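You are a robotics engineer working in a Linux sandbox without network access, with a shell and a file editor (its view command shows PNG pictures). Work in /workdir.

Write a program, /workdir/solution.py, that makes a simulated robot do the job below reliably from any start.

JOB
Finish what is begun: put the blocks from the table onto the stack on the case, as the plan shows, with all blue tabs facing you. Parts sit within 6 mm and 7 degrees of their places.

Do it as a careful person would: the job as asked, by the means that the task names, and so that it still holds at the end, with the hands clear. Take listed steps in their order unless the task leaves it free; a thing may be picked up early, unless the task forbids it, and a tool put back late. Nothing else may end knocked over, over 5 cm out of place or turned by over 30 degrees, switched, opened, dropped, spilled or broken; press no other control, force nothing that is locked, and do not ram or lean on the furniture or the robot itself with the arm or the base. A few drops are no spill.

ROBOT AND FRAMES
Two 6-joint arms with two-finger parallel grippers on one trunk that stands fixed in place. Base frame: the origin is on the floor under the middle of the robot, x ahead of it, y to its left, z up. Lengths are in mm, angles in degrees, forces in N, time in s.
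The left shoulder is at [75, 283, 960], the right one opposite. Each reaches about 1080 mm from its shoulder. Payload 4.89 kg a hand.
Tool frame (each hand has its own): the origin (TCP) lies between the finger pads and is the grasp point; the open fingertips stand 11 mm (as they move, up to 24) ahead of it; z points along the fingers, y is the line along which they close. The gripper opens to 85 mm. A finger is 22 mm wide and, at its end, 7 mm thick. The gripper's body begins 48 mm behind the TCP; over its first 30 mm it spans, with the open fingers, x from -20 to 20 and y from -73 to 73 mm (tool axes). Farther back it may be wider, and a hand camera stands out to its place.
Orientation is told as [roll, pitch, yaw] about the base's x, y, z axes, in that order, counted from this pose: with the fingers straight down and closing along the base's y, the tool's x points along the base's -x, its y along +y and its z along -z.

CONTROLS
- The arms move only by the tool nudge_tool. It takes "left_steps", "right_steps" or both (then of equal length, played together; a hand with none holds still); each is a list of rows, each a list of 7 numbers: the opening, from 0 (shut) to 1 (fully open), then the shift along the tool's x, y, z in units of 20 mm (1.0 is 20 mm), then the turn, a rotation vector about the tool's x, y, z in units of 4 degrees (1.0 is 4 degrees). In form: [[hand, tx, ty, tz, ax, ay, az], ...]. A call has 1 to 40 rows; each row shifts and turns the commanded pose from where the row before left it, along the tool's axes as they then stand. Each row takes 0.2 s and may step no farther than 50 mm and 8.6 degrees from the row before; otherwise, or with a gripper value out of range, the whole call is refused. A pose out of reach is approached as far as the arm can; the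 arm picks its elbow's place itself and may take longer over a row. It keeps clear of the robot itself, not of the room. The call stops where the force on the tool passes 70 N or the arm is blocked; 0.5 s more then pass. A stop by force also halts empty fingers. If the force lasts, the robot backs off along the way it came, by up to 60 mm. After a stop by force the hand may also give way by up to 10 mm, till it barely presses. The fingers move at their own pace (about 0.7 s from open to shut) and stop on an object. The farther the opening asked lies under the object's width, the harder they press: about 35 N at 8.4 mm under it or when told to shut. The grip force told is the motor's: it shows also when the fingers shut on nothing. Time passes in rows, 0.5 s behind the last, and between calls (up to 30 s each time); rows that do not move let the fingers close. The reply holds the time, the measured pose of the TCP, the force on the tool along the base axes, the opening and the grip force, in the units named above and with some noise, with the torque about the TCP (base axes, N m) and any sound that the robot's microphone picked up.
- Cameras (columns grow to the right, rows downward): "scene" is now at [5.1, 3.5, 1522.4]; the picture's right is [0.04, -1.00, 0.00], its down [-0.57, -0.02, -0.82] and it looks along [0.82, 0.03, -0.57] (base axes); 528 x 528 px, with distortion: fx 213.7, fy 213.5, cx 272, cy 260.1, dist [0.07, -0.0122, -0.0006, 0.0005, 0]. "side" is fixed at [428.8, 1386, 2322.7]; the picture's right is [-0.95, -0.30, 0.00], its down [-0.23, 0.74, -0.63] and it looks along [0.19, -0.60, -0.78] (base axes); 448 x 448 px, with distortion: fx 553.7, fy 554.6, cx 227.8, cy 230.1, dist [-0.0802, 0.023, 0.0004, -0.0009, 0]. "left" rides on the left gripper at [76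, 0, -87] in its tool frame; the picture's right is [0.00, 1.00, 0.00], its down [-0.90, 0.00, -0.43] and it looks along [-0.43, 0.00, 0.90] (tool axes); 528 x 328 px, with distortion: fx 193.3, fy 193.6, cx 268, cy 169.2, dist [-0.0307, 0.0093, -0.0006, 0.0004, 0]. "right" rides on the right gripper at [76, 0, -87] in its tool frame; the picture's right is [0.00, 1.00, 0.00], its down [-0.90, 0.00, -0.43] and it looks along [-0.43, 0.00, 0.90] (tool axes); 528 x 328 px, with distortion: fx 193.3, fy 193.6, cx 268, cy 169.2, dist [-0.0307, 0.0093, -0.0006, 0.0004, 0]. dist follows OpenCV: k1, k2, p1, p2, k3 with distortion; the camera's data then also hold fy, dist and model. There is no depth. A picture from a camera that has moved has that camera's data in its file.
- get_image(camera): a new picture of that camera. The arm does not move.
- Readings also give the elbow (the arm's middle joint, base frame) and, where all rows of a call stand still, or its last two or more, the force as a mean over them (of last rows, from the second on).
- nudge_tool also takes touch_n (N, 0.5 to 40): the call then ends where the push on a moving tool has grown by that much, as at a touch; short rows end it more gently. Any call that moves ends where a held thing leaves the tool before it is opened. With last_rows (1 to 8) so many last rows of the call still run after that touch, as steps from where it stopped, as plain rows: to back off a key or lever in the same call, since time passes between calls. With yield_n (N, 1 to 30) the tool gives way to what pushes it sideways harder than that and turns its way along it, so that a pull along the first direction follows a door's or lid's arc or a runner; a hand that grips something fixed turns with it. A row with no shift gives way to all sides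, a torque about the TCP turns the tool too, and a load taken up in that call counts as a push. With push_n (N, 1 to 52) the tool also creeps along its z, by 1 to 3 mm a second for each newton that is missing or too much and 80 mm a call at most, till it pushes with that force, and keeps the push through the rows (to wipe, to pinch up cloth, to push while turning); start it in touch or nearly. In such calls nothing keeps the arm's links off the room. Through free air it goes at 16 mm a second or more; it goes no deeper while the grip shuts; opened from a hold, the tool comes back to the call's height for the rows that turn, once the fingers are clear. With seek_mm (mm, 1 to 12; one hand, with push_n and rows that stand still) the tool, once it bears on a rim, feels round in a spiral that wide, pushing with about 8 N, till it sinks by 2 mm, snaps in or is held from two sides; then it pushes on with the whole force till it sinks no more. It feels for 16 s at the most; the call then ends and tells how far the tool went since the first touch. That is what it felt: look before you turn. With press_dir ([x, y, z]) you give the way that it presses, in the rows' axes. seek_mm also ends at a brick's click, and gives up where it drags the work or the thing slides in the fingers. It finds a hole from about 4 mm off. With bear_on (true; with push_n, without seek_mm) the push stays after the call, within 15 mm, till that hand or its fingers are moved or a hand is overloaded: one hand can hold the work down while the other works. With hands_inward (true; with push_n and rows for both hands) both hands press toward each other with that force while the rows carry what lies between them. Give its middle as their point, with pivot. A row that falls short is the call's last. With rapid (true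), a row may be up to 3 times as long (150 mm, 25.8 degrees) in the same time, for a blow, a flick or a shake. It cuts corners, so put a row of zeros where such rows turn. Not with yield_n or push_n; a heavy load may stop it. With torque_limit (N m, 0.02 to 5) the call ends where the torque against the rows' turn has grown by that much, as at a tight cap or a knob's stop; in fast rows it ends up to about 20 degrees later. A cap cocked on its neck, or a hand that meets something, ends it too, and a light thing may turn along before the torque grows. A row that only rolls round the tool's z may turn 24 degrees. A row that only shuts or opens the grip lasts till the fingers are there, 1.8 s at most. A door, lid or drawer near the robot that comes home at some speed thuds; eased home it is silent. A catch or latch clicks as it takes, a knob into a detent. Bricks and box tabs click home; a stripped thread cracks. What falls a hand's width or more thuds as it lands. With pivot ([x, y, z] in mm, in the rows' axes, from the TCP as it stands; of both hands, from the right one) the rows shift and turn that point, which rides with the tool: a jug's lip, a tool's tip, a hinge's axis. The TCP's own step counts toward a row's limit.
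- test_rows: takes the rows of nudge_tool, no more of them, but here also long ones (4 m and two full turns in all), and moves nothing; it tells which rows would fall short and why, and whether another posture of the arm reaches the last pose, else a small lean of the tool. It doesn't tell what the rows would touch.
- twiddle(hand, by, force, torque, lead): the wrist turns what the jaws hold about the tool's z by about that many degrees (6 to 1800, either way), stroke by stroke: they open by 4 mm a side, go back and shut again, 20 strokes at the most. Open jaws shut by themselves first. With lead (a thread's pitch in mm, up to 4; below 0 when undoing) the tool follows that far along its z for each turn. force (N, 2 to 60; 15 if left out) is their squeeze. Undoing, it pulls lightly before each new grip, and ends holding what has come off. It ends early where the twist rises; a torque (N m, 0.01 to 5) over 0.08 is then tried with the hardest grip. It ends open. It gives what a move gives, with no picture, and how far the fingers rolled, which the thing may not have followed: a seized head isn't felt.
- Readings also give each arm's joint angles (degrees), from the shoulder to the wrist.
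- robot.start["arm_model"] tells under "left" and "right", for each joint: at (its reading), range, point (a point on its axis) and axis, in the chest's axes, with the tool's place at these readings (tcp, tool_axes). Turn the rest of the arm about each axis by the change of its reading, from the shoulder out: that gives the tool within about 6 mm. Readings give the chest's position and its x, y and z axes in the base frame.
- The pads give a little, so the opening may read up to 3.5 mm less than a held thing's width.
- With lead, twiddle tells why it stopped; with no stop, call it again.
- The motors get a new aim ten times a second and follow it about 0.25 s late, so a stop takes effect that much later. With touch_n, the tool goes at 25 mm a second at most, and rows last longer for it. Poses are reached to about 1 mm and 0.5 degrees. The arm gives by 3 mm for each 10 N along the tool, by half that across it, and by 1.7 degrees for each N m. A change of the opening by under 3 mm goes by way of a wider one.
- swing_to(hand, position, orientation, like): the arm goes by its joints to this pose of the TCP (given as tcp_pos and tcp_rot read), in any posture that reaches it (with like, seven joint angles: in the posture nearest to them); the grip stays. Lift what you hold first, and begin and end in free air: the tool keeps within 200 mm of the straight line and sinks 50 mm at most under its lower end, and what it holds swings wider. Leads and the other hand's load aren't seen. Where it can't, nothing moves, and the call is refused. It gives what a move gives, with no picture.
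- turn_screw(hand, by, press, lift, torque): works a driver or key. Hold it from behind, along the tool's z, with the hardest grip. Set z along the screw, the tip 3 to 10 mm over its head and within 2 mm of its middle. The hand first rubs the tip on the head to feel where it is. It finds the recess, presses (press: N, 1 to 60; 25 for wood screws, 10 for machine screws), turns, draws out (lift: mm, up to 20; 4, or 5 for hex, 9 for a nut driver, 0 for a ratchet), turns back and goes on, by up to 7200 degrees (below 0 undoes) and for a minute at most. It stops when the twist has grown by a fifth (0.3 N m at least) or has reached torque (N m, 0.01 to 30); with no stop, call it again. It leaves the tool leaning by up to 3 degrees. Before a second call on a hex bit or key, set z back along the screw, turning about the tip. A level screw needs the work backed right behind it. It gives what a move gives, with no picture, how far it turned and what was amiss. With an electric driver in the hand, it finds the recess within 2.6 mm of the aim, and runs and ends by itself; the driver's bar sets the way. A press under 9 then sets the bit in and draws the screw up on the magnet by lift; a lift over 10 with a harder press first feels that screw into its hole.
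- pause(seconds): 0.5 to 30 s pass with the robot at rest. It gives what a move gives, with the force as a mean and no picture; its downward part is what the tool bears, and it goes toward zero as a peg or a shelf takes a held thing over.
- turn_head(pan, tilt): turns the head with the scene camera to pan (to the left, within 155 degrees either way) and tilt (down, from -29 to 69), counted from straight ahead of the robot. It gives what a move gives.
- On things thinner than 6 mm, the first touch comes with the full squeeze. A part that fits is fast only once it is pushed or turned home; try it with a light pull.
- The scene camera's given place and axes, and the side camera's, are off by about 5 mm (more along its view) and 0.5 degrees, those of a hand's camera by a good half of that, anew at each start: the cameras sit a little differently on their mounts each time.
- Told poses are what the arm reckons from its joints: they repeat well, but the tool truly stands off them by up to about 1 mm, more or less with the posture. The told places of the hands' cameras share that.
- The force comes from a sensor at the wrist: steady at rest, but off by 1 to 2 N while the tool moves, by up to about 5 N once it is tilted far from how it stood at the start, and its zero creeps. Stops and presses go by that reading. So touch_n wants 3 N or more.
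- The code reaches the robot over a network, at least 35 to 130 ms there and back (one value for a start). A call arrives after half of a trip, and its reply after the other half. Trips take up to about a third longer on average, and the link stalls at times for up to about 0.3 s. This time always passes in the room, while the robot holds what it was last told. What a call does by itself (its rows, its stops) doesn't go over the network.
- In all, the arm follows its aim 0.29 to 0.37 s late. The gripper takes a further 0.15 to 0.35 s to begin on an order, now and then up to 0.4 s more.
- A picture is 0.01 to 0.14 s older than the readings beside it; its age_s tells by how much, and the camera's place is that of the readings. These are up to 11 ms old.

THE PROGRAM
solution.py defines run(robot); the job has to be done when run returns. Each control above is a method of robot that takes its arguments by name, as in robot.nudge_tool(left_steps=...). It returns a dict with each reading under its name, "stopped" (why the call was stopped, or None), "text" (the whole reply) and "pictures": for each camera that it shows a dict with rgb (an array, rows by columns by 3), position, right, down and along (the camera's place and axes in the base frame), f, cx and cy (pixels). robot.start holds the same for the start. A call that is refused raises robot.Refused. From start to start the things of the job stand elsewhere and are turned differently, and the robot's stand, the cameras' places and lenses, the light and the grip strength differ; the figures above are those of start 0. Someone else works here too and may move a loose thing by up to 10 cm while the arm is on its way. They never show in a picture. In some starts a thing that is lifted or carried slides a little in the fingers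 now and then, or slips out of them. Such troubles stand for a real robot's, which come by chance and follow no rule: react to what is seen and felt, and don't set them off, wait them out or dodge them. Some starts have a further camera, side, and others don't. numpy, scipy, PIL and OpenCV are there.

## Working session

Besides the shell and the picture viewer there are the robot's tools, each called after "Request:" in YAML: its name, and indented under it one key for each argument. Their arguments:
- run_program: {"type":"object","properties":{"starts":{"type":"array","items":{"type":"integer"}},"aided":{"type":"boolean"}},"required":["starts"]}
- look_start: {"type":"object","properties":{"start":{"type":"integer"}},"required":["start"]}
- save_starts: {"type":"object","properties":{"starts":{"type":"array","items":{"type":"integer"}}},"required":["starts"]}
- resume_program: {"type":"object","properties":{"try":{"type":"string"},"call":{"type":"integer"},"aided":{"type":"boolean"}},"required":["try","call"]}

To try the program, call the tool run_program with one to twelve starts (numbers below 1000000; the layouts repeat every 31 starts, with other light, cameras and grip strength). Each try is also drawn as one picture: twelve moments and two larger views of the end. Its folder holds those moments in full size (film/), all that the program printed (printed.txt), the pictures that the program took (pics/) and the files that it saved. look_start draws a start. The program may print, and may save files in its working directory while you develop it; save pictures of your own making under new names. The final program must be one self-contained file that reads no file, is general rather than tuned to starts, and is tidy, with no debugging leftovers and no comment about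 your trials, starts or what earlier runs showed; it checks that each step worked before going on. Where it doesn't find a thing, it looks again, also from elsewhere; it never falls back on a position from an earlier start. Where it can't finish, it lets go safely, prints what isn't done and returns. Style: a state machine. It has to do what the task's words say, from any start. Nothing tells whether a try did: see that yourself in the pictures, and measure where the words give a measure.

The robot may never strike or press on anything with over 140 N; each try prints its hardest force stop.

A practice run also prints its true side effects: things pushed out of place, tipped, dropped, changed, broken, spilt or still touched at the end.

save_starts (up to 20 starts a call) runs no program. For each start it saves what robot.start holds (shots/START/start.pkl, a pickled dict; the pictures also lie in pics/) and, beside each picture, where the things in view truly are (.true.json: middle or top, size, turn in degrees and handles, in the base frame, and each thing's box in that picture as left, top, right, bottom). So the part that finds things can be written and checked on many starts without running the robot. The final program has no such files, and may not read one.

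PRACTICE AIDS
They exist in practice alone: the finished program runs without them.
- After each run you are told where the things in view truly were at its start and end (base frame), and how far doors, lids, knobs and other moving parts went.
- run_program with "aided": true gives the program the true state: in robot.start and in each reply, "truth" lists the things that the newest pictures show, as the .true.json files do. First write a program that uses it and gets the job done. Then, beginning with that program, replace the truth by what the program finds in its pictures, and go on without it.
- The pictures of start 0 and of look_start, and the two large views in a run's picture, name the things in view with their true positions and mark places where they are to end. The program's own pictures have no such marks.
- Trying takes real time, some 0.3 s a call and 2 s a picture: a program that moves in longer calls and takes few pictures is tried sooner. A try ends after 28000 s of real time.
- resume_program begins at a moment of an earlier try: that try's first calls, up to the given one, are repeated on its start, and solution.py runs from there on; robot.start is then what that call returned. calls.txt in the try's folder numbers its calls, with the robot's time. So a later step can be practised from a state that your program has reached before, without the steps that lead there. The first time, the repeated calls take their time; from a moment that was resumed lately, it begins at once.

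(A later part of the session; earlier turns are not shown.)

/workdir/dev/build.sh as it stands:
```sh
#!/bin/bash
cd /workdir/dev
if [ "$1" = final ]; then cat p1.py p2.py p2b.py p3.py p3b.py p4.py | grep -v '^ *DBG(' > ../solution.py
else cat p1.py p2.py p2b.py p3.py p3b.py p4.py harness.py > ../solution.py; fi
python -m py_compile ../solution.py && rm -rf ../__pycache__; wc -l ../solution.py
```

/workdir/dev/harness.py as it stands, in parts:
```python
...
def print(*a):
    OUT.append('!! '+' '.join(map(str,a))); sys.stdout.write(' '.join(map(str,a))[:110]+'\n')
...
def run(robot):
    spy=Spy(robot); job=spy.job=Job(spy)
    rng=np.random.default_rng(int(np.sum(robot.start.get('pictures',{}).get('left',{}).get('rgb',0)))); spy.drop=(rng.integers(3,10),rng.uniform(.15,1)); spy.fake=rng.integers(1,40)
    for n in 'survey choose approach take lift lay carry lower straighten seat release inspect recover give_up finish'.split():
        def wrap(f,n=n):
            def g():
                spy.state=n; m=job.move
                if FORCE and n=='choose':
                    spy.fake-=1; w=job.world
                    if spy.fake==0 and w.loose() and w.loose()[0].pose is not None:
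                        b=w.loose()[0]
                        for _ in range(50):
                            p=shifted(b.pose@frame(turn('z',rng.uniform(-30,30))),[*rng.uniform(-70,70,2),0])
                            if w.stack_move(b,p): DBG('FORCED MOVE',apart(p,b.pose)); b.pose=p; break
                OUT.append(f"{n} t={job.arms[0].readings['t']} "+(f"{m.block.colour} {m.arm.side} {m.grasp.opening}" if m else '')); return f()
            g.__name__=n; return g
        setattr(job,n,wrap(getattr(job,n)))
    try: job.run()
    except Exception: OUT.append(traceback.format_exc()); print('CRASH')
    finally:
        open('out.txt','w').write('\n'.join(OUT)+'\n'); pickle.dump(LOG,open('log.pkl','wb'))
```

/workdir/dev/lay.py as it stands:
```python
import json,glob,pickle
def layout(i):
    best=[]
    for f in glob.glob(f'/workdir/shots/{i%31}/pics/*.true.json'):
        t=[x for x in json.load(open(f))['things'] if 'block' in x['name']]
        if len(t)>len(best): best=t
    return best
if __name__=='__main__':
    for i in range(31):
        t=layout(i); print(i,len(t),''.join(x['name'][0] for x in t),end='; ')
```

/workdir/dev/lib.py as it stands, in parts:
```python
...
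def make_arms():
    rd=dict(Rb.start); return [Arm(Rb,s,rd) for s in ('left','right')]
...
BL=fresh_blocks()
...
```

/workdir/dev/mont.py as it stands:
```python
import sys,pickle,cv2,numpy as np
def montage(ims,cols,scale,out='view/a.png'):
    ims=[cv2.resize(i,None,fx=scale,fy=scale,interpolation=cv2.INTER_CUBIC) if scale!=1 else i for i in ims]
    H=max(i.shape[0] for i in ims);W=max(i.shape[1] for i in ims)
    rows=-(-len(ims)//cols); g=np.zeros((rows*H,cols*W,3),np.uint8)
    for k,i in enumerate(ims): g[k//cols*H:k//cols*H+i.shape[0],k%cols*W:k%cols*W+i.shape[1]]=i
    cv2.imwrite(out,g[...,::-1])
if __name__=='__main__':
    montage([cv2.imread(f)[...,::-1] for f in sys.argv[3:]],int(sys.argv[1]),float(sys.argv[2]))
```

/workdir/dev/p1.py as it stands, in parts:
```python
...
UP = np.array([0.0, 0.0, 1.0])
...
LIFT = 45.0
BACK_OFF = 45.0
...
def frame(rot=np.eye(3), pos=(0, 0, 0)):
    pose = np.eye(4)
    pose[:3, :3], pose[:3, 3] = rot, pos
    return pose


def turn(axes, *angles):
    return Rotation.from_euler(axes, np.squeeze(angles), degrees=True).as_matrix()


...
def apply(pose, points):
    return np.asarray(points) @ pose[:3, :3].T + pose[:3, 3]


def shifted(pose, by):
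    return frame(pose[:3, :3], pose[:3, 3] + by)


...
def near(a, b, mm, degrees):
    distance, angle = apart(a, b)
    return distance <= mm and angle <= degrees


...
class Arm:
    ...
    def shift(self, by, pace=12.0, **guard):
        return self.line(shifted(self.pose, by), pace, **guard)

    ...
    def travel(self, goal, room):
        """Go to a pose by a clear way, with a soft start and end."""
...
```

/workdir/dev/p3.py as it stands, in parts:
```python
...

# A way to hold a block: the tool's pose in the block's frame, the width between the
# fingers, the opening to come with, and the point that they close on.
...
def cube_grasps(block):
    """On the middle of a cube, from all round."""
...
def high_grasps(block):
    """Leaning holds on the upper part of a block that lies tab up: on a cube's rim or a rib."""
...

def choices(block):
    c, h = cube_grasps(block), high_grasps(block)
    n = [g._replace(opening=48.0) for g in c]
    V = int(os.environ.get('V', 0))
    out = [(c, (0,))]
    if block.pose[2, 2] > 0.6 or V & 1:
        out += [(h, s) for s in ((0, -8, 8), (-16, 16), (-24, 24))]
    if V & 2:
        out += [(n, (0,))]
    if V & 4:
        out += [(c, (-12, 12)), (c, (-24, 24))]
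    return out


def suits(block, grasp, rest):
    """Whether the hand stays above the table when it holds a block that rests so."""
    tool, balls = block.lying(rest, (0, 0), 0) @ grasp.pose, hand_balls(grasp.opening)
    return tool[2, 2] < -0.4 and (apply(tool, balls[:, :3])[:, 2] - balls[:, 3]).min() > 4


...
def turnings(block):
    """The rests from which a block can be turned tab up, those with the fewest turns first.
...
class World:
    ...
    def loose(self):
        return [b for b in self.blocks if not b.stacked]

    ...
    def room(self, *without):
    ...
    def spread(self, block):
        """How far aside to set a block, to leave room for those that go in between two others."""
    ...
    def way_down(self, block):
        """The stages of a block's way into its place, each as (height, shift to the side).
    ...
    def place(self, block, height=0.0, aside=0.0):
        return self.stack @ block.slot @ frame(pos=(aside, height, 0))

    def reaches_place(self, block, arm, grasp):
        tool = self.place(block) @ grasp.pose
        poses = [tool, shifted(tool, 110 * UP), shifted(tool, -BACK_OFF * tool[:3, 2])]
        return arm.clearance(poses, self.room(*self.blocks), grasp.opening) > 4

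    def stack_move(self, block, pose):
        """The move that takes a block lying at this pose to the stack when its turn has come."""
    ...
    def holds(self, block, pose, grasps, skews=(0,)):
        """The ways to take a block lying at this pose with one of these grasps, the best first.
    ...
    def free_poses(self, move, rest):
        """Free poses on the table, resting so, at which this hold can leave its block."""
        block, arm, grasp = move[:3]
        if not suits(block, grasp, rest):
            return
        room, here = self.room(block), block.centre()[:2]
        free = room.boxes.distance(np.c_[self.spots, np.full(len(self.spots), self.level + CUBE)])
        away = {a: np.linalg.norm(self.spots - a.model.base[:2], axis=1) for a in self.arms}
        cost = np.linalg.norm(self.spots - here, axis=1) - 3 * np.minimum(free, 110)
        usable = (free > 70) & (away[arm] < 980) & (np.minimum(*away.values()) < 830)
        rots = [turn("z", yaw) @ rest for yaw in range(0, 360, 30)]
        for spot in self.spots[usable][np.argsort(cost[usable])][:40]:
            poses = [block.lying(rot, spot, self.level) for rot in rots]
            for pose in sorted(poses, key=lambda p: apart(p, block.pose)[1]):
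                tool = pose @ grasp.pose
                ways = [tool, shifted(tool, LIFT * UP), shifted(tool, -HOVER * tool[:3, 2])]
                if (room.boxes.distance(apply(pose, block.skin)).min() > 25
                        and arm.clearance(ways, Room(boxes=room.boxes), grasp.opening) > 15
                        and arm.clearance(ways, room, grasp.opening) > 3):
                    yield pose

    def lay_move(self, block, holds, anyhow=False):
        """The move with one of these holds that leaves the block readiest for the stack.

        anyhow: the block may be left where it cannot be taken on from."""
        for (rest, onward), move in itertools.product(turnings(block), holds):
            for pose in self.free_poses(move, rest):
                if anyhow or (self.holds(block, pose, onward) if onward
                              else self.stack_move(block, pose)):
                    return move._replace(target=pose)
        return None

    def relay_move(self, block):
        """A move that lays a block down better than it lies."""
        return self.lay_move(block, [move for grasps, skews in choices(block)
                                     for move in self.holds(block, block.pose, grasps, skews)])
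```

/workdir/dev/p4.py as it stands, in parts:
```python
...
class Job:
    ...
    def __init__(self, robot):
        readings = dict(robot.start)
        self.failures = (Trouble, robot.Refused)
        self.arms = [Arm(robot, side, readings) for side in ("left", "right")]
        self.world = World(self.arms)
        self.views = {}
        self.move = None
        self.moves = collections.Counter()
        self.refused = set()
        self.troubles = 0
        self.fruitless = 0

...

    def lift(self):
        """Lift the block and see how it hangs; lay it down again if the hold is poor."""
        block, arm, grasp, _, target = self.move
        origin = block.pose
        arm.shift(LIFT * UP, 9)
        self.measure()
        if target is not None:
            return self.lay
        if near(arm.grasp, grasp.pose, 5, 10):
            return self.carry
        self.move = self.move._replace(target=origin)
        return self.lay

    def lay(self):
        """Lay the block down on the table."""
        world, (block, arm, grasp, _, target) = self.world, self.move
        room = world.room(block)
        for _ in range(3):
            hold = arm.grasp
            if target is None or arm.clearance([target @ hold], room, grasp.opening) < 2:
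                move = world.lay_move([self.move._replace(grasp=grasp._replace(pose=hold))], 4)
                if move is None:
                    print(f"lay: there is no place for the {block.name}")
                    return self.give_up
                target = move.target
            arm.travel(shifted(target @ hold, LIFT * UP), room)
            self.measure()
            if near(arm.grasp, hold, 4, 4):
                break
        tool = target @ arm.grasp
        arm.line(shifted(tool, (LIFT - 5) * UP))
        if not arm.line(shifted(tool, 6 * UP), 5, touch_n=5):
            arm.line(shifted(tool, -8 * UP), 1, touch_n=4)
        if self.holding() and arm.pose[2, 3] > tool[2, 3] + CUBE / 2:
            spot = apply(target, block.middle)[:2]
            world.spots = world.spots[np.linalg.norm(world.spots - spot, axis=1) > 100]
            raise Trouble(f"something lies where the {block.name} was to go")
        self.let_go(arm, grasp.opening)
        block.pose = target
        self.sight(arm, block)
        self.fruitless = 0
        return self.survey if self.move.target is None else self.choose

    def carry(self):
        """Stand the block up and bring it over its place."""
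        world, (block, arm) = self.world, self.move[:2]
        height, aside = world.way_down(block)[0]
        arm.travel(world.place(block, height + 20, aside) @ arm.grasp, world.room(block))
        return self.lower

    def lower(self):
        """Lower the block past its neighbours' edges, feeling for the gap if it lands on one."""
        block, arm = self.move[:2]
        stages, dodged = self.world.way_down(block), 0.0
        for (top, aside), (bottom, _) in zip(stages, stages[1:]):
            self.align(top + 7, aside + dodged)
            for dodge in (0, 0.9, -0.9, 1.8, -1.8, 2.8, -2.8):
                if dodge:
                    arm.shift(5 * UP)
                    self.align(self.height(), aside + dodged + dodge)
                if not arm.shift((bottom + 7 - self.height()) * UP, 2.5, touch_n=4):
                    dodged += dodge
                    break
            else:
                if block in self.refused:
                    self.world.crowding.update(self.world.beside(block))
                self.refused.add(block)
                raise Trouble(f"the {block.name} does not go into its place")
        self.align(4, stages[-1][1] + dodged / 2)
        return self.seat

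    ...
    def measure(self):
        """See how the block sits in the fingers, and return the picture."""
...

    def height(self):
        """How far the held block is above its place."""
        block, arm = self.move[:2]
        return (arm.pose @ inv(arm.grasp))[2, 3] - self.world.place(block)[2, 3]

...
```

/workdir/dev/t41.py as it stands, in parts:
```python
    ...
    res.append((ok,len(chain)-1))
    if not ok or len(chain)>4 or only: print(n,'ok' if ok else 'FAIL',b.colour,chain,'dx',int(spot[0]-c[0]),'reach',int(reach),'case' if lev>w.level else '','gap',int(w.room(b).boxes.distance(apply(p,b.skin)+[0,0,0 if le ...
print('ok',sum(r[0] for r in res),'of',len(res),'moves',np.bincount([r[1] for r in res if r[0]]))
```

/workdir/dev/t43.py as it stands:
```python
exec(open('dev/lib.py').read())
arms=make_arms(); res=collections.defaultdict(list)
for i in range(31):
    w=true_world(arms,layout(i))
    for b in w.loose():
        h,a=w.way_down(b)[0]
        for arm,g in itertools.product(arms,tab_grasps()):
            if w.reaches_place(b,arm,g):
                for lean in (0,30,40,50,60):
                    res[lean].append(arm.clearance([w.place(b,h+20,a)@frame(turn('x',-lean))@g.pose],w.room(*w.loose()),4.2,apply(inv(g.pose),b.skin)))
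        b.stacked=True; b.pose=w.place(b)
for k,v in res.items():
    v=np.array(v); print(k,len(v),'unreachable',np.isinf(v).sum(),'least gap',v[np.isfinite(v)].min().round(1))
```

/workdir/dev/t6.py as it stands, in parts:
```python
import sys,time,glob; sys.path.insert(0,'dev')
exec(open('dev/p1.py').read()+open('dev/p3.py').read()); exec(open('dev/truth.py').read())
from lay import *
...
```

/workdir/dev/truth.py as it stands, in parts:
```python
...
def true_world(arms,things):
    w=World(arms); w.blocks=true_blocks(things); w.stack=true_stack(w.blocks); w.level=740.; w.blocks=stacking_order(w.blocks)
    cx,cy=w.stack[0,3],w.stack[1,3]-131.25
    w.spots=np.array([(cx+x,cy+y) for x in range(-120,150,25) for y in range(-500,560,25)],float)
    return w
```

```bash
cd /workdir; kill -- -$(cat /tmp/bash_jobs.1000/ae441adac0f8/pid); for f in /tmp/c1.txt /tmp/c2.txt; do cat $f; echo; done; python - <<'E'
p='dev/p4.py'; s=open(p).read()
a=s.index('    def lift(self):'); b=s.index('    def lay(self):')
s=s[:a]+'''    def lift(self):
        """Lift the block and see how it hangs."""
        self.origin = self.move.block.pose
        self.move.arm.shift(LIFT * UP, 9)
        self.measure()
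        return self.if_well_held(self.carry) if self.move.target is None else self.lay

'''+s[b:]
a=s.index('    def carry(self):'); b=s.index('    def lower(self):')
s=s[:a]+'''    def carry(self):
        """Bring the block over its place, leaning back so that it hangs under its rib."""
        self.bring_over_place(LEANING)
        self.measure()
        return self.if_well_held(self.erect)

    def erect(self):
        """Stand the block up."""
        self.bring_over_place(frame())
        return self.lower

'''+s[b:]
s=s.replace('''                move = world.lay_move([self.move._replace(grasp=grasp._replace(pose=hold))], 4)
''','''                holds = [self.move._replace(grasp=grasp._replace(pose=hold))]
                move = world.lay_move(block, holds) or world.lay_move(block, holds, anyhow=True)
''')
s=s.replace('''        self.move = None
        self.moves =''','''        self.move = None
        self.origin = None
        self.moves =''')
s=s.replace('''    def height(self):
''','''    def if_well_held(self, state):
        """Go on to this state, unless the block has slid so far that it has to be taken anew."""
        if near(self.move.arm.grasp, self.move.grasp.pose, 5, 10):
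            return state
        print(f"the {self.move.block.name} has slid in the fingers")
        self.move = self.move._replace(target=self.origin)
        return self.lay

    def bring_over_place(self, lean):
        world, (block, arm) = self.world, self.move[:2]
        height, aside = world.way_down(block)[0]
        arm.travel(world.place(block, height + 20, aside) @ lean @ arm.grasp, world.room(block))

    def height(self):
''')
open(p,'w').write(s)
p='dev/p3.py'; s=open(p).read()
s=s.replace('''# A way to hold a block''','''# How a block leans on its way to the stack.
LEANING = frame(turn("x", -40))

# A way to hold a block''')
s=s.replace('''        poses = [tool, shifted(tool, 110 * UP), shifted(tool, -BACK_OFF * tool[:3, 2])]
''','''        poses = [tool, shifted(tool, 110 * UP), shifted(tool, -BACK_OFF * tool[:3, 2]),
                 self.place(block, 110) @ LEANING @ grasp.pose]
''')
open(p,'w').write(s)
E
OMP_NUM_THREADS=1 python dev/t43.py; cat dev/t29.py
```

```text
0 FAIL pink [2] dx 266 reach 1105  gap 18 0 s
1 FAIL orange [1] dx 207 reach 1008  gap 34 1 s
14 FAIL orange [1] dx 178 reach 1016  gap 30 0 s
16 FAIL blue [0] dx 288 reach 1071  gap 135 0 s
21 FAIL orange [1] dx 186 reach 1038  gap 63 0 s
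23 FAIL teal [1] dx 277 reach 1109  gap 123 0 s
28 FAIL yellow [2] dx 185 reach 1029  gap 23 0 s

1 FAIL white [1] dx 274 reach 1090  gap 46 0 s
3 FAIL yellow [2] dx 253 reach 1062  gap 71 0 s
8 FAIL pink [2] dx 170 reach 1012  gap 19 0 s
16 FAIL orange [1] dx 263 reach 1072  gap 105 0 s
27 FAIL pink [0] dx 150 reach 964  gap 9 1 s
32 FAIL orange [0] dx 201 reach 1060  gap 82 1 s
33 FAIL red [2] dx 195 reach 1018  gap 34 0 s
38 FAIL red [2] dx 273 reach 1123  gap 11 0 s
39 FAIL white [3] dx 163 reach 992  gap 7 0 s
57 FAIL blue [1] dx 199 reach 1070  gap 45 0 s
58 FAIL pink [1] dx 260 reach 1105  gap 12 0 s
59 FAIL pink [1] dx 56 reach 896 case gap 4 1 s
64 FAIL red [0] dx 187 reach 1005  gap 32 1 s
ok 57 of 70 moves [ 4 20 31  2]

0 862 unreachable 0 least gap 20.8
30 862 unreachable 0 least gap 14.1
40 862 unreachable 0 least gap 13.3
50 862 unreachable 0 least gap 13.3
60 862 unreachable 38 least gap 14.1
exec(open('dev/lib.py').read())
arms=make_arms(); k=int(sys.argv[1]); J=float(sys.argv[2]); A=float(sys.argv[3]); rng=np.random.default_rng(k); n=0; bad=[]; rel=0
for rep in range(3):
  for i in range(31):
    w=true_world(arms,layout(i))
    for b in w.loose():
        for _ in range(30):
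            d=rng.uniform(-J,J,2)
            if np.linalg.norm(d)>J: continue
            p=b.lying(turn('z',rng.uniform(-A,A))@b.pose[:3,:3],b.centre()[:2]+d,740)
            if w.room(b).boxes.distance(apply(p,b.skin)).min()>8: b.pose=p; break
    for b in w.loose():
        n+=1
        if not w.stack_move(b,b.pose):
            m=w.relay_move(b); rel+=1
            if m: b.pose=m.target
            else: bad.append((i,b.colour,b.centre()[:2].round().tolist(),round(min(np.linalg.norm(b.centre()[:2]-a.model.base[:2]) for a in arms))))
print(n,rel,len(bad),bad)
```

```bash
cd /workdir; python - <<'E'
p='dev/p3.py'; s=open(p).read()
s=s.replace('''        if not suits(block, grasp, rest):
            return
''','')
a=s.index('        for (rest, onward), move in itertools.product(turnings'); b=s.index('    def relay_move')
s=s[:a]+'''        for rest, onward in turnings(block):
            for move in [move for move in holds if suits(block, move.grasp, rest)][:20]:
                for pose in itertools.islice(self.free_poses(move, rest), 80):
                    if anyhow or (self.holds(block, pose, onward) if onward
                                  else self.stack_move(block, pose)):
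                        return move._replace(target=pose)
        return None

'''+s[b:]
open(p,'w').write(s)
p='dev/t41.py'; s=open(p).read()
s=s.replace("if not ok or len(chain)>4 or only","if not ok or len(chain)>4 or only or time.time()-t>25")
open(p,'w').write(s)
E
export OMP_NUM_THREADS=1; (V=4 timeout 570 python dev/t41.py 1 70 > /tmp/c1.txt &  V=5 timeout 570 python dev/t41.py 2 70 > /tmp/c2.txt; wait); cat /tmp/c1.txt /tmp/c2.txt
```

```text
0 FAIL pink [2] dx 266 reach 1105  gap 18 0 s
1 FAIL orange [1] dx 207 reach 1008  gap 34 1 s
14 FAIL orange [1] dx 178 reach 1016  gap 30 0 s
16 FAIL blue [0] dx 288 reach 1071  gap 135 1 s
21 FAIL orange [1] dx 186 reach 1038  gap 63 0 s
23 FAIL teal [1] dx 277 reach 1109  gap 123 0 s
28 FAIL yellow [2] dx 185 reach 1029  gap 23 0 s
30 ok pink [2, 1, 0] dx -113 reach 690  gap 79 28 s
34 FAIL red [2] dx 229 reach 995  gap 71 1 s
39 FAIL teal [3] dx 273 reach 1052  gap 132 0 s
56 FAIL red [1] dx 176 reach 1052  gap 30 0 s
60 FAIL pink [0] dx 134 reach 1003  gap 3 1 s
69 FAIL blue [2] dx 280 reach 1100  gap 18 0 s
ok 58 of 70 moves [ 5 17 36]
3 FAIL yellow [2] dx 253 reach 1062  gap 71 0 s
8 FAIL pink [2] dx 170 reach 1012  gap 19 1 s
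16 FAIL orange [1] dx 263 reach 1072  gap 105 0 s
27 FAIL pink [0] dx 150 reach 964  gap 9 1 s
32 FAIL orange [0] dx 201 reach 1060  gap 82 1 s
33 FAIL red [2] dx 195 reach 1018  gap 34 1 s
38 FAIL red [2] dx 273 reach 1123  gap 11 0 s
39 FAIL white [3] dx 163 reach 992  gap 7 1 s
57 FAIL blue [1] dx 199 reach 1070  gap 45 0 s
58 FAIL pink [1] dx 260 reach 1105  gap 12 0 s
59 FAIL pink [1] dx 56 reach 896 case gap 4 1 s
64 FAIL red [0] dx 187 reach 1005  gap 32 1 s
ok 58 of 70 moves [ 4 27 26  1]
```

```bash
cd /workdir; python - <<'E'
p='dev/p3.py'; s=open(p).read()
a=s.index('def choices'); b=s.index('def suits(')
s=s[:a]+s[b:]
a=s.index('        return self.lay_move(block, [move for grasps')
s=s[:a]+'''        holds = self.holds(block, block.pose, cube_grasps(block))
        grasps = high_grasps(block) if block.pose[2, 2] > 0.6 else cube_grasps(block)
        for skews in ((0, -8, 8), (-16, 16), (-24, 24)):
            holds += self.holds(block, block.pose, grasps, skews)
        return self.lay_move(block, holds)
'''
open(p,'w').write(s)
p='dev/harness.py'; s=open(p).read()
s=s.replace("lay carry lower","lay carry erect lower"); open(p,'w').write(s)
p='dev/t29.py'; s=open(p).read()
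s=s.replace("if m: b.pose=m.target","if m: b.pose=m.target; side+=m.target[2,2]<.9").replace("rel=0","rel=0; side=0").replace("print(n,rel,","print(n,rel,'on side',side,").replace("range(3):\n  for i","range(int(sys.argv[4])):\n  for i"); open(p,'w').write(s)
E
export OMP_NUM_THREADS=1; (timeout 570 python dev/t29.py 0 0 0 1 > /tmp/c1.txt &  timeout 570 python dev/t29.py 1 30 30 2 > /tmp/c2.txt; wait); cat /tmp/c1.txt /tmp/c2.txt; dev/build.sh
```

```text
217 32 on side 0 0 []
434 71 on side 0 1 [(29, 'blue', [954.0, 192.0], 923)]
1776 ../solution.py
```

Request:
resume_program:
  try: "027_start930008"
  call: 245
  aided: true

```text
start 930008: the program ran to its end; ended at 937 s after 329 calls; force stops 0; side effects: none; picture: runs/031_start930008/film.png
truly, at the start (base frame, mm): square block middle [843.0, -163.0, 857.0], turned -90.0 degrees; l-shaped block middle [843.0, -69.0, 857.0], turned -90.0 degrees; l-shaped block middle [844.0, 43.0, 857.0], turned -90.0 degrees; zigzag block middle [780.0, 214.0, 765.0], turned -107.0 degrees; zigzag block middle [927.0, 220.0, 765.0], turned -80.0 degrees; t-shaped block middle [817.0, 459.0, 765.0], turned 71.0 degrees; l-shaped block middle [936.0, 347.0, 765.0], turned -91.0 degrees; t-shaped block middle [871.0, -477.0, 765.0], turned 116.0 degrees; l-shaped block middle [1070.0, -263.0, 765.0], turned 10.0 degrees; straight block middle [716.0, -328.0, 765.0], turned -54.0 degrees
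truly, at the end (base frame, mm): square block middle [843.0, -163.0, 857.0], turned -90.0 degrees; l-shaped block middle [844.0, -67.0, 857.0], turned -90.0 degrees; l-shaped block middle [844.0, 45.0, 857.0], turned -90.0 degrees; zigzag block middle [844.0, 28.0, 913.0], turned -91.0 degrees; zigzag block middle [843.0, -47.0, 913.0], turned -90.0 degrees; t-shaped block middle [845.0, -123.0, 913.0], turned -90.0 degrees; l-shaped block middle [844.0, 67.0, 913.0], turned -91.0 degrees; t-shaped block middle [844.0, -162.0, 950.0], turned -90.0 degrees; l-shaped block middle [846.0, -104.0, 968.0], turned -90.0 degrees; straight block middle [844.0, 27.0, 987.0], turned -90.0 degrees
search: not found: the pink block of column 1, row 3
search: not found: the red block of column 6, row 5
The stack stands as the plan shows.
```

```bash
cd /workdir; grep -E 'find pink|find red|sight|^[a-z!]|hold|truth-belief' runs/031_start930008/out.txt | cut -c1-150 | head -130
```

```text
survey t=378.0 
    find pink 60 0.38
    find pink 60 0.38
    find pink 0 0.38
    find red 60 0.6
!! search: not found: the pink block of column 1, row 3
recover t=417.4 
survey t=417.4 
    find pink 60 0.38
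    find pink 60 0.44
    find pink 0 0.44
    find red 48 0.38
    find red 60 0.38
    find red 0 0.38
!! search: not found: the red block of column 6, row 5
recover t=482.6 
survey t=482.6 
    find pink 60 0.38
    find pink 60 0.7
    find red 60 0.61
choose t=552.6 
approach t=552.6 pink left 62.0
    pic 28 truth-belief [ 1.5 -1.2 -3.1] -51.0 90
    sight pink [-3.5  3.   0.6  0.1 -0.  -0. ] 0.8
take t=592.4 pink left 62.0
lift t=599.7 pink left 62.0
    pic 29 truth-belief [-1.4  1.8  0.3] -83.0 90
    hold (([ 1.1, -2.4,  0.1,  0. , -0. ,  0. ]), (0.85)) (([-2.5, -0.1,  0.1,  0. , -0. ,  3.4]), (0.85))
lay t=603.4 pink left 62.0
    pic 30 truth-belief [ 2.9 -0.  -3.7] 0.0 90
    hold (([ 0.6, -0.6, -0. , -0. ,  0. ,  0. ]), (0.86)) (([-3.9,  3.9,  0. ,  0. , -0. ,  3.6]), (0.91))
    pic 31 truth-belief [-1.9  0.3 -0.1] -4.0 90
    hold (([ 0.6, -2.2,  0. ,  0. , -0. ,  0. ]), (0.91)) (([-1.3,  1.2,  0.1,  0. , -0. ,  1.1]), (0.91))
    pic 32 truth-belief [-0.6 -0.6 -0.9] 25.0 90
    sight pink [-1.7  0.3  0.   0.2  0.  -0. ] 0.81
choose t=624.9 pink left 62.0
approach t=624.9 pink left 62.0
    pic 33 truth-belief [-0.9 -0.7  0.8] 25.0 90
    sight pink [ 0.1 -0.8 -1.1 -0.3  0.  -0. ] 0.83
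take t=630.8 pink left 62.0
lift t=638.0 pink left 62.0
    pic 34 truth-belief [ 0.4 -0.6  0.7] -139.0 90
    hold (([ 0.4,  0.1, -0.6, -0. , -0. , -0. ]), (0.77)) (([ 0.5,  0.1, -0.6, -0. , -0.5, -0. ]), (0.77))
lay t=641.5 pink left 62.0
    pic 35 truth-belief [ 2.8 -0.8  0.6] 150.0 1
    hold (([-2.8,  0.3, -0.6, -0. ,  0. , -0. ]), (0.85)) (([-2.9,  0.3, -0.6, -0. ,  0.1, -0. ]), (0.85))
    pic 36 truth-belief [-0.6  1.2 -0.8] 150.0 0
    sight pink [ 1.3 -0.4 -1.5  0.   0.  -0.6] 0.83
choose t=664.4 pink left 62.0
approach t=664.4 pink left 18.0
    pic 37 truth-belief [0.3 0.  0.6] 150.0 0
    sight pink [-1.  -0.5  0.4 -0.   0.   0.2] 0.85
take t=671.7 pink left 18.0
lift t=678.9 pink left 18.0
    pic 38 truth-belief [ 0.   0.1 -4.2] 150.0 2
    hold (([-0.9, -0.3, -2.9,  0. , -0. , -0. ]), (0.8)) (([-0.9, -0.2, -3.3,  0. ,  3.4, -0. ]), (0.85))
carry t=682.6 pink left 18.0
    pic 39 truth-belief [-0.7 -0.5  0.8] -91.0 50
    hold (([-0.2, -0. ,  0.2,  0. , -0. , -0. ]), (0.8)) (([-0. , -0. ,  0.3,  0. , -0.5, -0. ]), (0.8))
erect t=690.1 pink left 18.0
lower t=693.2 pink left 18.0
    pic 40 truth-belief [-0.5 -0.5  0.5] -91.0 90
    hold (([-0.1,  0.1, -0.1,  0. ,  0. , -0. ]), (0.75)) (([-0.2,  0.1, -0.4,  0. ,  0. , -0. ]), (0.76))
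    pic 41 truth-belief [-0.2 -0.9  0.1] -91.0 90
    hold (([-0. , -0.1, -0.5,  0. , -0. ,  0. ]), (0.75)) (([ 0.2, -0.1, -0.4,  0. , -0.6, -0. ]), (0.75))
    pic 42 truth-belief [-1.  -0.2  0.1] -91.0 90
    hold (([-0. ,  0.1,  0.2,  0. , -0. , -0. ]), (0.72)) (([ 0.2, -0. , -0. ,  0. , -1. , -0. ]), (0.72))
seat t=716.8 pink left 18.0
release t=727.1 pink left 18.0
    pic 43 truth-belief [ 0.5 -1.1  1.1] -91.0 90
choose t=731.5 pink left 18.0
approach t=731.5 teal right 18.0
    pic 44 truth-belief [ 2.6 -0.1 -0.6] 116.0 0
    sight teal [-1.2 -2.8 -0.2 -0.   0.  -0. ] 0.73
take t=741.9 teal right 18.0
lift t=749.2 teal right 18.0
    pic 45 truth-belief [ 0.2  0.  -0.5] 116.0 0
    hold (([ 0.5, -0.2,  0.6, -0. ,  0. , -0. ]), (0.66)) (([ 0.5, -0.2,  0.5, -0. ,  0. , -0. ]), (0.66))
carry t=753.0 teal right 18.0
    pic 46 truth-belief [ 5.   1.6 -3.6] -91.0 50
    hold (([-2.7,  0.1, -4.8, -0. , -0. , -0. ]), (0.7)) (([-2.3,  0. , -5.2, -0. , -1. ,  0. ]), (0.71))
erect t=762.9 teal right 18.0
lower t=765.9 teal right 18.0
    pic 47 truth-belief [ 2.  -1.4  0.5] -91.0 90
    hold (([-0.2,  0.1, -0.4, -0. , -0. ,  0. ]), (0.63)) (([ 0.1,  0.1, -0.4, -0. , -0.8,  0. ]), (0.64))
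    pic 48 truth-belief [ 0.9 -1.4  0.6] -90.0 89
    hold (([ 0. ,  0. , -0.1, -0. , -0. , -0. ]), (0.65)) (([ 0. ,  0. , -0.1, -0. , -0. , -0. ]), (0.65))
seat t=780.4 teal right 18.0
release t=784.3 teal right 18.0
    pic 49 truth-belief [ 0.5 -1.  -0. ] -90.0 90
choose t=788.8 teal right 18.0
approach t=788.8 red right 18.0
    pic 50 truth-belief [ 2.9  0.5 -0.1] 30.0 0
    sight red [ 2.  -0.9  0.1  0.   0.   0.1] 0.79
take t=795.9 red right 18.0
lift t=802.6 red right 18.0
    pic 51 truth-belief [ 0.6 -1.1 -0.2] 30.0 0
    hold (([-0.7,  0.1,  1.2, -0. , -0. ,  0. ]), (0.75)) (([-0.7,  0.1,  1.5, -0. , -0.4,  0. ]), (0.76))
carry t=806.4 red right 18.0
    pic 52 truth-belief [ 1.6 -0.9 -1.1] -90.0 50
    hold (([ 0.1, -0. ,  0.2,  0. ,  0. ,  0. ]), (0.8)) (([ 0.2, -0.1, -0.4,  0. ,  0.5, -0. ]), (0.8))
erect t=815.3 red right 18.0
lower t=818.3 red right 18.0
    pic 53 truth-belief [ 1.8 -1.   0. ] -90.0 90
    hold (([-0.1,  0.2,  0.2, -0. , -0. , -0. ]), (0.76)) (([ 0. ,  0.1,  0.2, -0. , -0.6,  0. ]), (0.76))
    pic 54 truth-belief [ 1.7 -1.1 -0.3] -90.0 90
    hold (([ 0.2, -0.1, -0.3,  0. ,  0. ,  0. ]), (0.72)) (([ 0.2, -0.1, -0.3, -0. , -0.4,  0. ]), (0.73))
seat t=832.7 red right 18.0
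release t=845.9 red right 18.0
    pic 55 truth-belief [ 2.4 -1.1  0.2] -90.0 90
choose t=850.0 red right 18.0
approach t=850.0 orange right 18.0
    pic 56 truth-belief [ 1.9 -1.6 -1.1] -54.0 0
    sight orange [ 1.9  0.4 -0.5 -0.  -0.   2.1] 0.82
take t=858.8 orange right 18.0
lift t=865.7 orange right 18.0
    pic 57 truth-belief [ 0.5 -0.7  0.2] -55.0 0
    hold (([ 0. ,  0.2,  0.8, -0. , -0. ,  0. ]), (0.82)) (([ 0.1,  0.2,  0.7, -0. , -0.2,  0. ]), (0.82))
carry t=869.5 orange right 18.0
    pic 58 truth-belief [ 0.9 -0.5 -0.8] -90.0 50
    hold (([ 0.1,  0.1,  0.3, -0. , -0. , -0. ]), (0.83)) (([ 0.1,  0.1, -0.2, -0. , -0.7, -0. ]), (0.86))
erect t=877.5 orange right 18.0
lower t=880.4 orange right 18.0
    pic 59 truth-belief [ 5.1  0.1 -0.2] -88.0 89
    hold (([-0.4,  0.1, -3.6, -0. ,  0. ,  0. ]), (0.76)) (([-0.6,  0.1, -2.9, -0. ,  1.6,  0. ]), (0.81))
    pic 60 truth-belief [ 1.3 -0.1 -0.2] -89.0 90
    hold (([ 0. ,  0.1,  0.1, -0. ,  0. ,  0. ]), (0.77)) (([-0.1,  0.1,  0.6, -0. ,  0.8,  0. ]), (0.79))
seat t=895.0 orange right 18.0
release t=911.5 orange right 18.0
    pic 61 truth-belief [2.1 0.1 0.2] -90.0 90
```

View /workdir/runs/031_start930008/film.png

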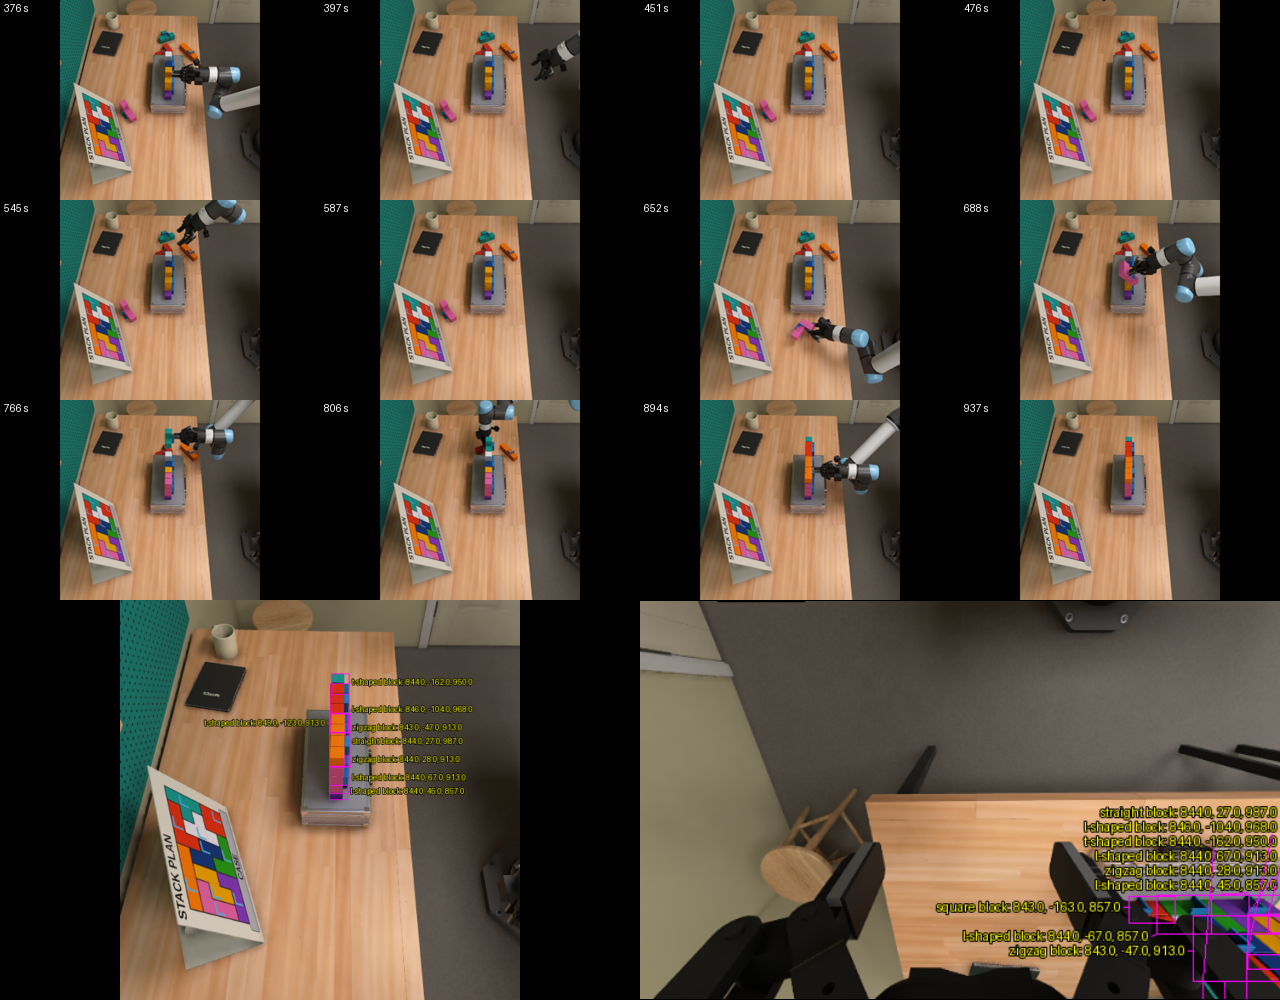

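```bash
cd /workdir; cat > dev/t44.py <<'E'
exec(open('dev/lib.py').read())
np.set_printoptions(precision=1)
print([b.colour for b in BL]); E=[]
for f in sorted(sum((glob.glob(f'runs/{p}*/log.pkl') for p in sys.argv[1:]),[])):
    L=pickle.load(open(f,'rb')); s=int(f.split('start')[1].split('/')[0]); w=true_world(make_arms(),layout(s)); w.stack[0,3]-=6.5
    def errs(l):
        out=[]
        for b in w.blocks:
            c=apply(w.place(b),(b.corners.max(0)+b.corners.min(0))/2); t=min([t for t in l['truth'] if 'block' in t['name']],key=lambda t:np.linalg.norm(t['centre']-c)); e=t['centre']-c
            out.append(e if np.linalg.norm(e)<12 else e*np.nan)
        return np.array(out)
    if os.environ.get('ALL'):
        for l in L:
            if l['tag']=='release': print('   ',l['block'][:6],errs(l)[:,1],'stack belief',(l['stack'][:3,3]-w.stack[:3,3]))
    e=errs(L[-2]); E.append(e); print(f[5:20],'y',e[:,1],'x',e[:,0],'worst',np.nanmax(np.linalg.norm(e,axis=1)).round(1))
print('mean y',np.nanmean(E,0)[:,1],'sd',np.nanstd(E,0)[:,1]); print('mean x',np.nanmean(E,0)[:,0],'sd',np.nanstd(E,0)[:,0])
for b in w.loose():
    s=w.way_down(b); print(b.colour,round(w.spread(b),2),np.array(s).round(1).tolist()); b.stacked=True; b.pose=w.place(b,0,s[-1][1])
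E
ALL=1 python dev/t44.py 026
```

```text
['green', 'purple', 'red', 'blue', 'white', 'yellow', 'pink', 'teal', 'red', 'orange']
    blue b [-0.2 -0.8 -0.5  0.   nan  nan  nan  nan  nan  nan] stack belief [ 6.5 -0.6 -0.4]
    white  [-0.2 -0.8 -1.5  0.  -2.   nan  nan  nan  nan  nan] stack belief [ 6.4 -0.2 -0.3]
    yellow [-0.2 -0.8 -1.5  0.  -2.   2.   nan  nan  nan  nan] stack belief [ 5.8 -0.3 -0.6]
    pink b [-0.2 -0.8 -1.5  0.  -2.   1.   0.5  nan  nan  nan] stack belief [ 5.8 -0.6 -0.4]
    teal b [-0.2 -0.8 -1.5  0.  -2.   1.   0.5 -2.5  nan  nan] stack belief [ 5.6 -0.7  1.4]
    red bl [-0.2 -0.8 -1.5  0.  -2.   1.   0.5 -2.5 -0.8  nan] stack belief [ 6.7 -0.5  0.9]
    orange [-0.2 -0.8 -1.5  0.  -2.   1.   0.5 -2.5 -0.8  0. ] stack belief [ 7.1 -0.3  0.4]
026_start118/lo y [-0.2 -0.8 -1.5  0.  -2.   1.   0.5 -2.5 -0.8  0. ] x [7.1 7.1 7.1 7.1 7.1 6.1 5.1 4.1 7.1 7.1] worst 7.4
    blue b [-0.2 -0.8 -0.5  1.   nan  nan  nan  nan  nan  nan] stack belief [ 6.5 -0.5  0.1]
    white  [-0.2 -0.8 -1.5  1.  -2.   nan  nan  nan  nan  nan] stack belief [ 6.9  0.  -0.4]
    yellow [-0.2 -0.8 -1.5  1.  -2.   1.   nan  nan  nan  nan] stack belief [ 6.6 -0.1 -0.4]
    pink b [-0.2 -0.8 -1.5  1.  -2.   1.   2.5  nan  nan  nan] stack belief [ 6.5 -0.  -0.2]
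    teal b [-0.2 -0.8 -1.5  1.  -2.   1.   2.5 -1.5  nan  nan] stack belief [ 6.6 -0.1  1. ]
    red bl [-0.2 -0.8 -1.5  1.  -2.   1.   2.5 -1.5  0.2  nan] stack belief [7.  0.7 0.3]
    orange [-0.2 -0.8 -1.5  1.  -2.   1.   2.5 -1.5  0.2  1. ] stack belief [ 8.2  0.6 -0.4]
026_start119/lo y [-0.2 -0.8 -1.5  1.  -2.   1.   2.5 -1.5  0.2  1. ] x [6.1 7.1 7.1 7.1 7.1 7.1 7.1 5.1 7.1 7.1] worst 7.6
    blue b [-0.2 -0.8 -0.5  1.   nan  nan  nan  nan  nan  nan] stack belief [ 6.2 -0.5  0.1]
    white  [ 0.8 -0.8 -1.5  1.  -1.   nan  nan  nan  nan  nan] stack belief [7.1 0.1 0.1]
    yellow [ 0.8 -0.8 -1.5  1.  -1.   1.   nan  nan  nan  nan] stack belief [ 7.2  0.4 -0.1]
    pink b [ 0.8 -0.8 -1.5  1.  -1.   1.   1.5  nan  nan  nan] stack belief [ 7.2  0.  -0.2]
    teal b [ 0.8 -0.8 -1.5  1.  -1.   1.   1.5 -2.5  nan  nan] stack belief [5.  0.5 0.6]
    red bl [ 0.8 -0.8 -1.5  1.  -1.   1.   1.5 -2.5  0.2  nan] stack belief [ 5.4  1.1 -0.2]
    orange [ 0.8 -0.8 -1.5  1.  -1.   1.   1.5 -2.5  0.2  1. ] stack belief [ 7.4  1.6 -1.3]
026_start1204/l y [ 0.8 -0.8 -1.5  1.  -1.   1.   1.5 -2.5  0.2  1. ] x [7.1 7.1 7.1 6.1 7.1 6.1 6.1 5.1 5.1 7.1] worst 7.3
    blue b [-0.2 -0.8 -0.5  0.   nan  nan  nan  nan  nan  nan] stack belief [ 9.1 -0.5  0.9]
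    white  [-0.2 -0.8 -0.5  1.  -2.   nan  nan  nan  nan  nan] stack belief [10.3 -0.4  0.4]
    yellow [-0.2 -0.8 -0.5  1.  -2.   2.   nan  nan  nan  nan] stack belief [8.5 0.7 1.4]
    pink b [-0.2 -0.8 -0.5  1.  -2.   1.   0.5  nan  nan  nan] stack belief [8.2 0.6 1.6]
    teal b [-0.2 -0.8 -1.5  1.  -2.   1.   0.5 -2.5  nan  nan] stack belief [ 9.3 -0.7 -0.5]
    red bl [-0.2 -0.8 -0.5  1.  -2.   1.   0.5 -2.5 -1.8  nan] stack belief [ 9.1 -0.8 -0.9]
    orange [-0.2 -0.8 -0.5  1.  -2.   1.   0.5 -2.5 -1.8 -1. ] stack belief [ 8.1 -1.1 -0.3]
026_start1214/l y [-0.2 -0.8 -0.5  1.  -2.   1.   0.5 -2.5 -1.8 -1. ] x [7.1 7.1 7.1 6.1 7.1 6.1 7.1 6.1 7.1 9.1] worst 9.3
    blue b [-0.2 -0.8 -0.5  0.   nan  nan  nan  nan  nan  nan] stack belief [ 5.9  0.2 -0.1]
    white  [-0.2 -0.8 -1.5  0.  -2.   nan  nan  nan  nan  nan] stack belief [5.7 0.5 0.3]
    yellow [-0.2 -0.8 -1.5  0.  -2.   1.   nan  nan  nan  nan] stack belief [ 6.2  0.1 -0. ]
    pink b [-0.2 -0.8 -1.5  0.  -2.   1.   1.5  nan  nan  nan] stack belief [ 6.1 -0.4  0.2]
    teal b [-0.2 -0.8 -1.5  0.  -2.   1.   1.5 -1.5  nan  nan] stack belief [ 6.1 -0.5  1.1]
    red bl [-0.2 -0.8 -1.5  0.  -2.   1.   1.5 -1.5  0.2  nan] stack belief [ 7.6 -0.8 -0.2]
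    orange [-0.2 -0.8 -1.5  0.  -2.   1.   1.5 -1.5  0.2  0. ] stack belief [ 6.7 -0.4 -1.4]
026_start129/lo y [-0.2 -0.8 -1.5  0.  -2.   1.   1.5 -1.5  0.2  0. ] x [7.1 7.1 6.1 6.1 6.1 7.1 7.1 5.1 6.1 7.1] worst 7.3
    blue b [-0.2 -0.7 -0.5  1.   nan  nan  nan  nan  nan  nan] stack belief [ 5.5 -0.8  1.8]
    white  [-0.2 -0.7 -1.5  1.  -2.   nan  nan  nan  nan  nan] stack belief [ 3.7 -0.5  2.7]
    yellow [-0.2 -0.7 -1.5  1.  -2.   1.   nan  nan  nan  nan] stack belief [ 5.7 -1.   1.9]
    pink b [-0.2 -0.7 -1.5  1.  -2.   1.   1.5  nan  nan  nan] stack belief [ 5.3 -0.9  2.5]
    teal b [-0.2 -0.7 -1.5  1.  -2.   1.   1.5 -2.5  nan  nan] stack belief [ 3.7 -0.6  1. ]
    red bl [-0.2 -0.7 -1.5  1.  -2.   1.   1.5 -2.5 -1.8  nan] stack belief [ 4.2 -1.1  0.3]
    orange [-0.2 -0.7 -1.5  1.  -2.   1.   1.5 -2.5 -1.8 -1. ] stack belief [ 4.5 -1.3  2.2]
026_start620030 y [-0.2 -0.7 -1.5  1.  -2.   1.   1.5 -2.5 -1.8 -1. ] x [7.1 7.1 7.1 7.1 5.1 7.1 6.1 4.1 6.1 7.1] worst 7.3
mean y [-0.1 -0.7 -1.3  0.7 -1.8  1.   1.3 -2.2 -0.6 -0. ] sd [0.4 0.  0.4 0.5 0.4 0.  0.7 0.5 0.9 0.8]
mean x [7.  7.1 7.  6.6 6.6 6.6 6.5 5.  6.5 7.5] sd [0.4 0.  0.4 0.5 0.8 0.5 0.7 0.7 0.7 0.7]
blue -1.35 [[37.5, 1.9], [0.0, -0.9]]
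white 1.39 [[75.0, 3.6], [37.5, -1.0], [0.0, 1.4]]
yellow -1.58 [[75.0, -4.2], [37.5, -4.2], [0.0, -1.6]]
pink -1.76 [[75.0, -4.5], [37.5, -4.5], [0.0, -1.8]]
teal 1.61 [[37.5, 4.4], [0.0, 1.6]]
red 0.0 [[37.5, 0.2], [0.0, 0.0]]
orange 0.0 [[37.5, -2.8], [0.0, 0.0]]
```

```bash
cd /workdir; sed -i 's/; w.stack\[0,3\]-=6.5//' dev/t44.py; dev/build.sh
```

```text
1776 ../solution.py
```

Request:
run_program:
  starts: [930007,930008,930009]
  aided: true

```text
start 930007: the program ran to its end; ended at 624 s after 409 calls; force stops 0; side effects: none; picture: runs/032_start930007/film.png
truly, at the start (base frame, mm): square block middle [793.0, -213.0, 857.0], turned -90.0 degrees; l-shaped block middle [793.0, -119.0, 857.0], turned -90.0 degrees; l-shaped block middle [793.0, -7.0, 857.0], turned -90.0 degrees; zigzag block middle [702.0, 169.0, 765.0], turned -137.0 degrees; zigzag block middle [911.0, 181.0, 765.0], turned 170.0 degrees; t-shaped block middle [752.0, 295.0, 765.0], turned 98.0 degrees; l-shaped block middle [903.0, 340.0, 765.0], turned -68.0 degrees; t-shaped block middle [762.0, -373.0, 765.0], turned -36.0 degrees; l-shaped block middle [1032.0, -398.0, 765.0], turned -71.0 degrees; straight block middle [785.0, -534.0, 765.0], turned 174.0 degrees
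truly, at the end (base frame, mm): square block middle [794.0, -214.0, 857.0], turned -90.0 degrees; l-shaped block middle [793.0, -119.0, 857.0], turned -90.0 degrees; l-shaped block middle [794.0, -7.0, 857.0], turned -90.0 degrees; zigzag block middle [794.0, -23.0, 913.0], turned -91.0 degrees; zigzag block middle [794.0, -100.0, 913.0], turned -91.0 degrees; t-shaped block middle [795.0, -177.0, 913.0], turned -90.0 degrees; l-shaped block middle [795.0, 15.0, 913.0], turned -91.0 degrees; t-shaped block middle [792.0, -215.0, 950.0], turned -90.0 degrees; l-shaped block middle [795.0, -157.0, 968.0], turned -90.0 degrees; straight block middle [793.0, -25.0, 987.0], turned -89.0 degrees
The stack stands as the plan shows.

start 930008: the program ran to its end; ended at 660 s after 453 calls; force stops 0; side effects: none; picture: runs/032_start930008/film.png
truly, at the start (base frame, mm): square block middle [843.0, -163.0, 857.0], turned -90.0 degrees; l-shaped block middle [843.0, -69.0, 857.0], turned -90.0 degrees; l-shaped block middle [844.0, 43.0, 857.0], turned -90.0 degrees; zigzag block middle [780.0, 214.0, 765.0], turned -107.0 degrees; zigzag block middle [927.0, 220.0, 765.0], turned -80.0 degrees; t-shaped block middle [817.0, 459.0, 765.0], turned 71.0 degrees; l-shaped block middle [936.0, 347.0, 765.0], turned -91.0 degrees; t-shaped block middle [871.0, -477.0, 765.0], turned 116.0 degrees; l-shaped block middle [1070.0, -263.0, 765.0], turned 10.0 degrees; straight block middle [716.0, -328.0, 765.0], turned -54.0 degrees
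truly, at the end (base frame, mm): square block middle [843.0, -163.0, 857.0], turned -90.0 degrees; l-shaped block middle [844.0, -68.0, 857.0], turned -90.0 degrees; l-shaped block middle [844.0, 44.0, 857.0], turned -90.0 degrees; zigzag block middle [844.0, 27.0, 913.0], turned -91.0 degrees; zigzag block middle [843.0, -49.0, 913.0], turned -90.0 degrees; t-shaped block middle [844.0, -126.0, 913.0], turned -90.0 degrees; l-shaped block middle [844.0, 65.0, 913.0], turned -91.0 degrees; t-shaped block middle [842.0, -165.0, 950.0], turned -90.0 degrees; l-shaped block middle [843.0, -106.0, 968.0], turned -90.0 degrees; straight block middle [844.0, 26.0, 987.0], turned -89.0 degrees
The stack stands as the plan shows.

start 930009: the program ran to its end; ended at 619 s after 422 calls; force stops 0; side effects: none; picture: runs/032_start930009/film.png
truly, at the start (base frame, mm): square block middle [793.0, -113.0, 857.0], turned -90.0 degrees; l-shaped block middle [793.0, -19.0, 857.0], turned -90.0 degrees; l-shaped block middle [794.0, 93.0, 857.0], turned -90.0 degrees; zigzag block middle [678.0, 283.0, 765.0], turned -92.0 degrees; zigzag block middle [853.0, 267.0, 765.0], turned -66.0 degrees; t-shaped block middle [737.0, 408.0, 765.0], turned 50.0 degrees; l-shaped block middle [920.0, 382.0, 765.0], turned 92.0 degrees; t-shaped block middle [727.0, -378.0, 765.0], turned 11.0 degrees; l-shaped block middle [949.0, -430.0, 765.0], turned -46.0 degrees; straight block middle [817.0, -259.0, 765.0], turned 8.0 degrees; small aluminium case middle [793.0, 0.0, 780.0], turned -90.0 degrees
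truly, at the end (base frame, mm): square block middle [794.0, -113.0, 857.0], turned -90.0 degrees; l-shaped block middle [794.0, -17.0, 857.0], turned -90.0 degrees; l-shaped block middle [793.0, 95.0, 857.0], turned -90.0 degrees; zigzag block middle [795.0, 78.0, 913.0], turned -91.0 degrees; zigzag block middle [793.0, 2.0, 913.0], turned -90.0 degrees; t-shaped block middle [794.0, -74.0, 913.0], turned -89.0 degrees; l-shaped block middle [794.0, 117.0, 913.0], turned -91.0 degrees; t-shaped block middle [791.0, -113.0, 950.0], turned -89.0 degrees; l-shaped block middle [793.0, -55.0, 968.0], turned -91.0 degrees; straight block middle [794.0, 77.0, 987.0], turned -91.0 degrees
The stack stands as the plan shows.
```

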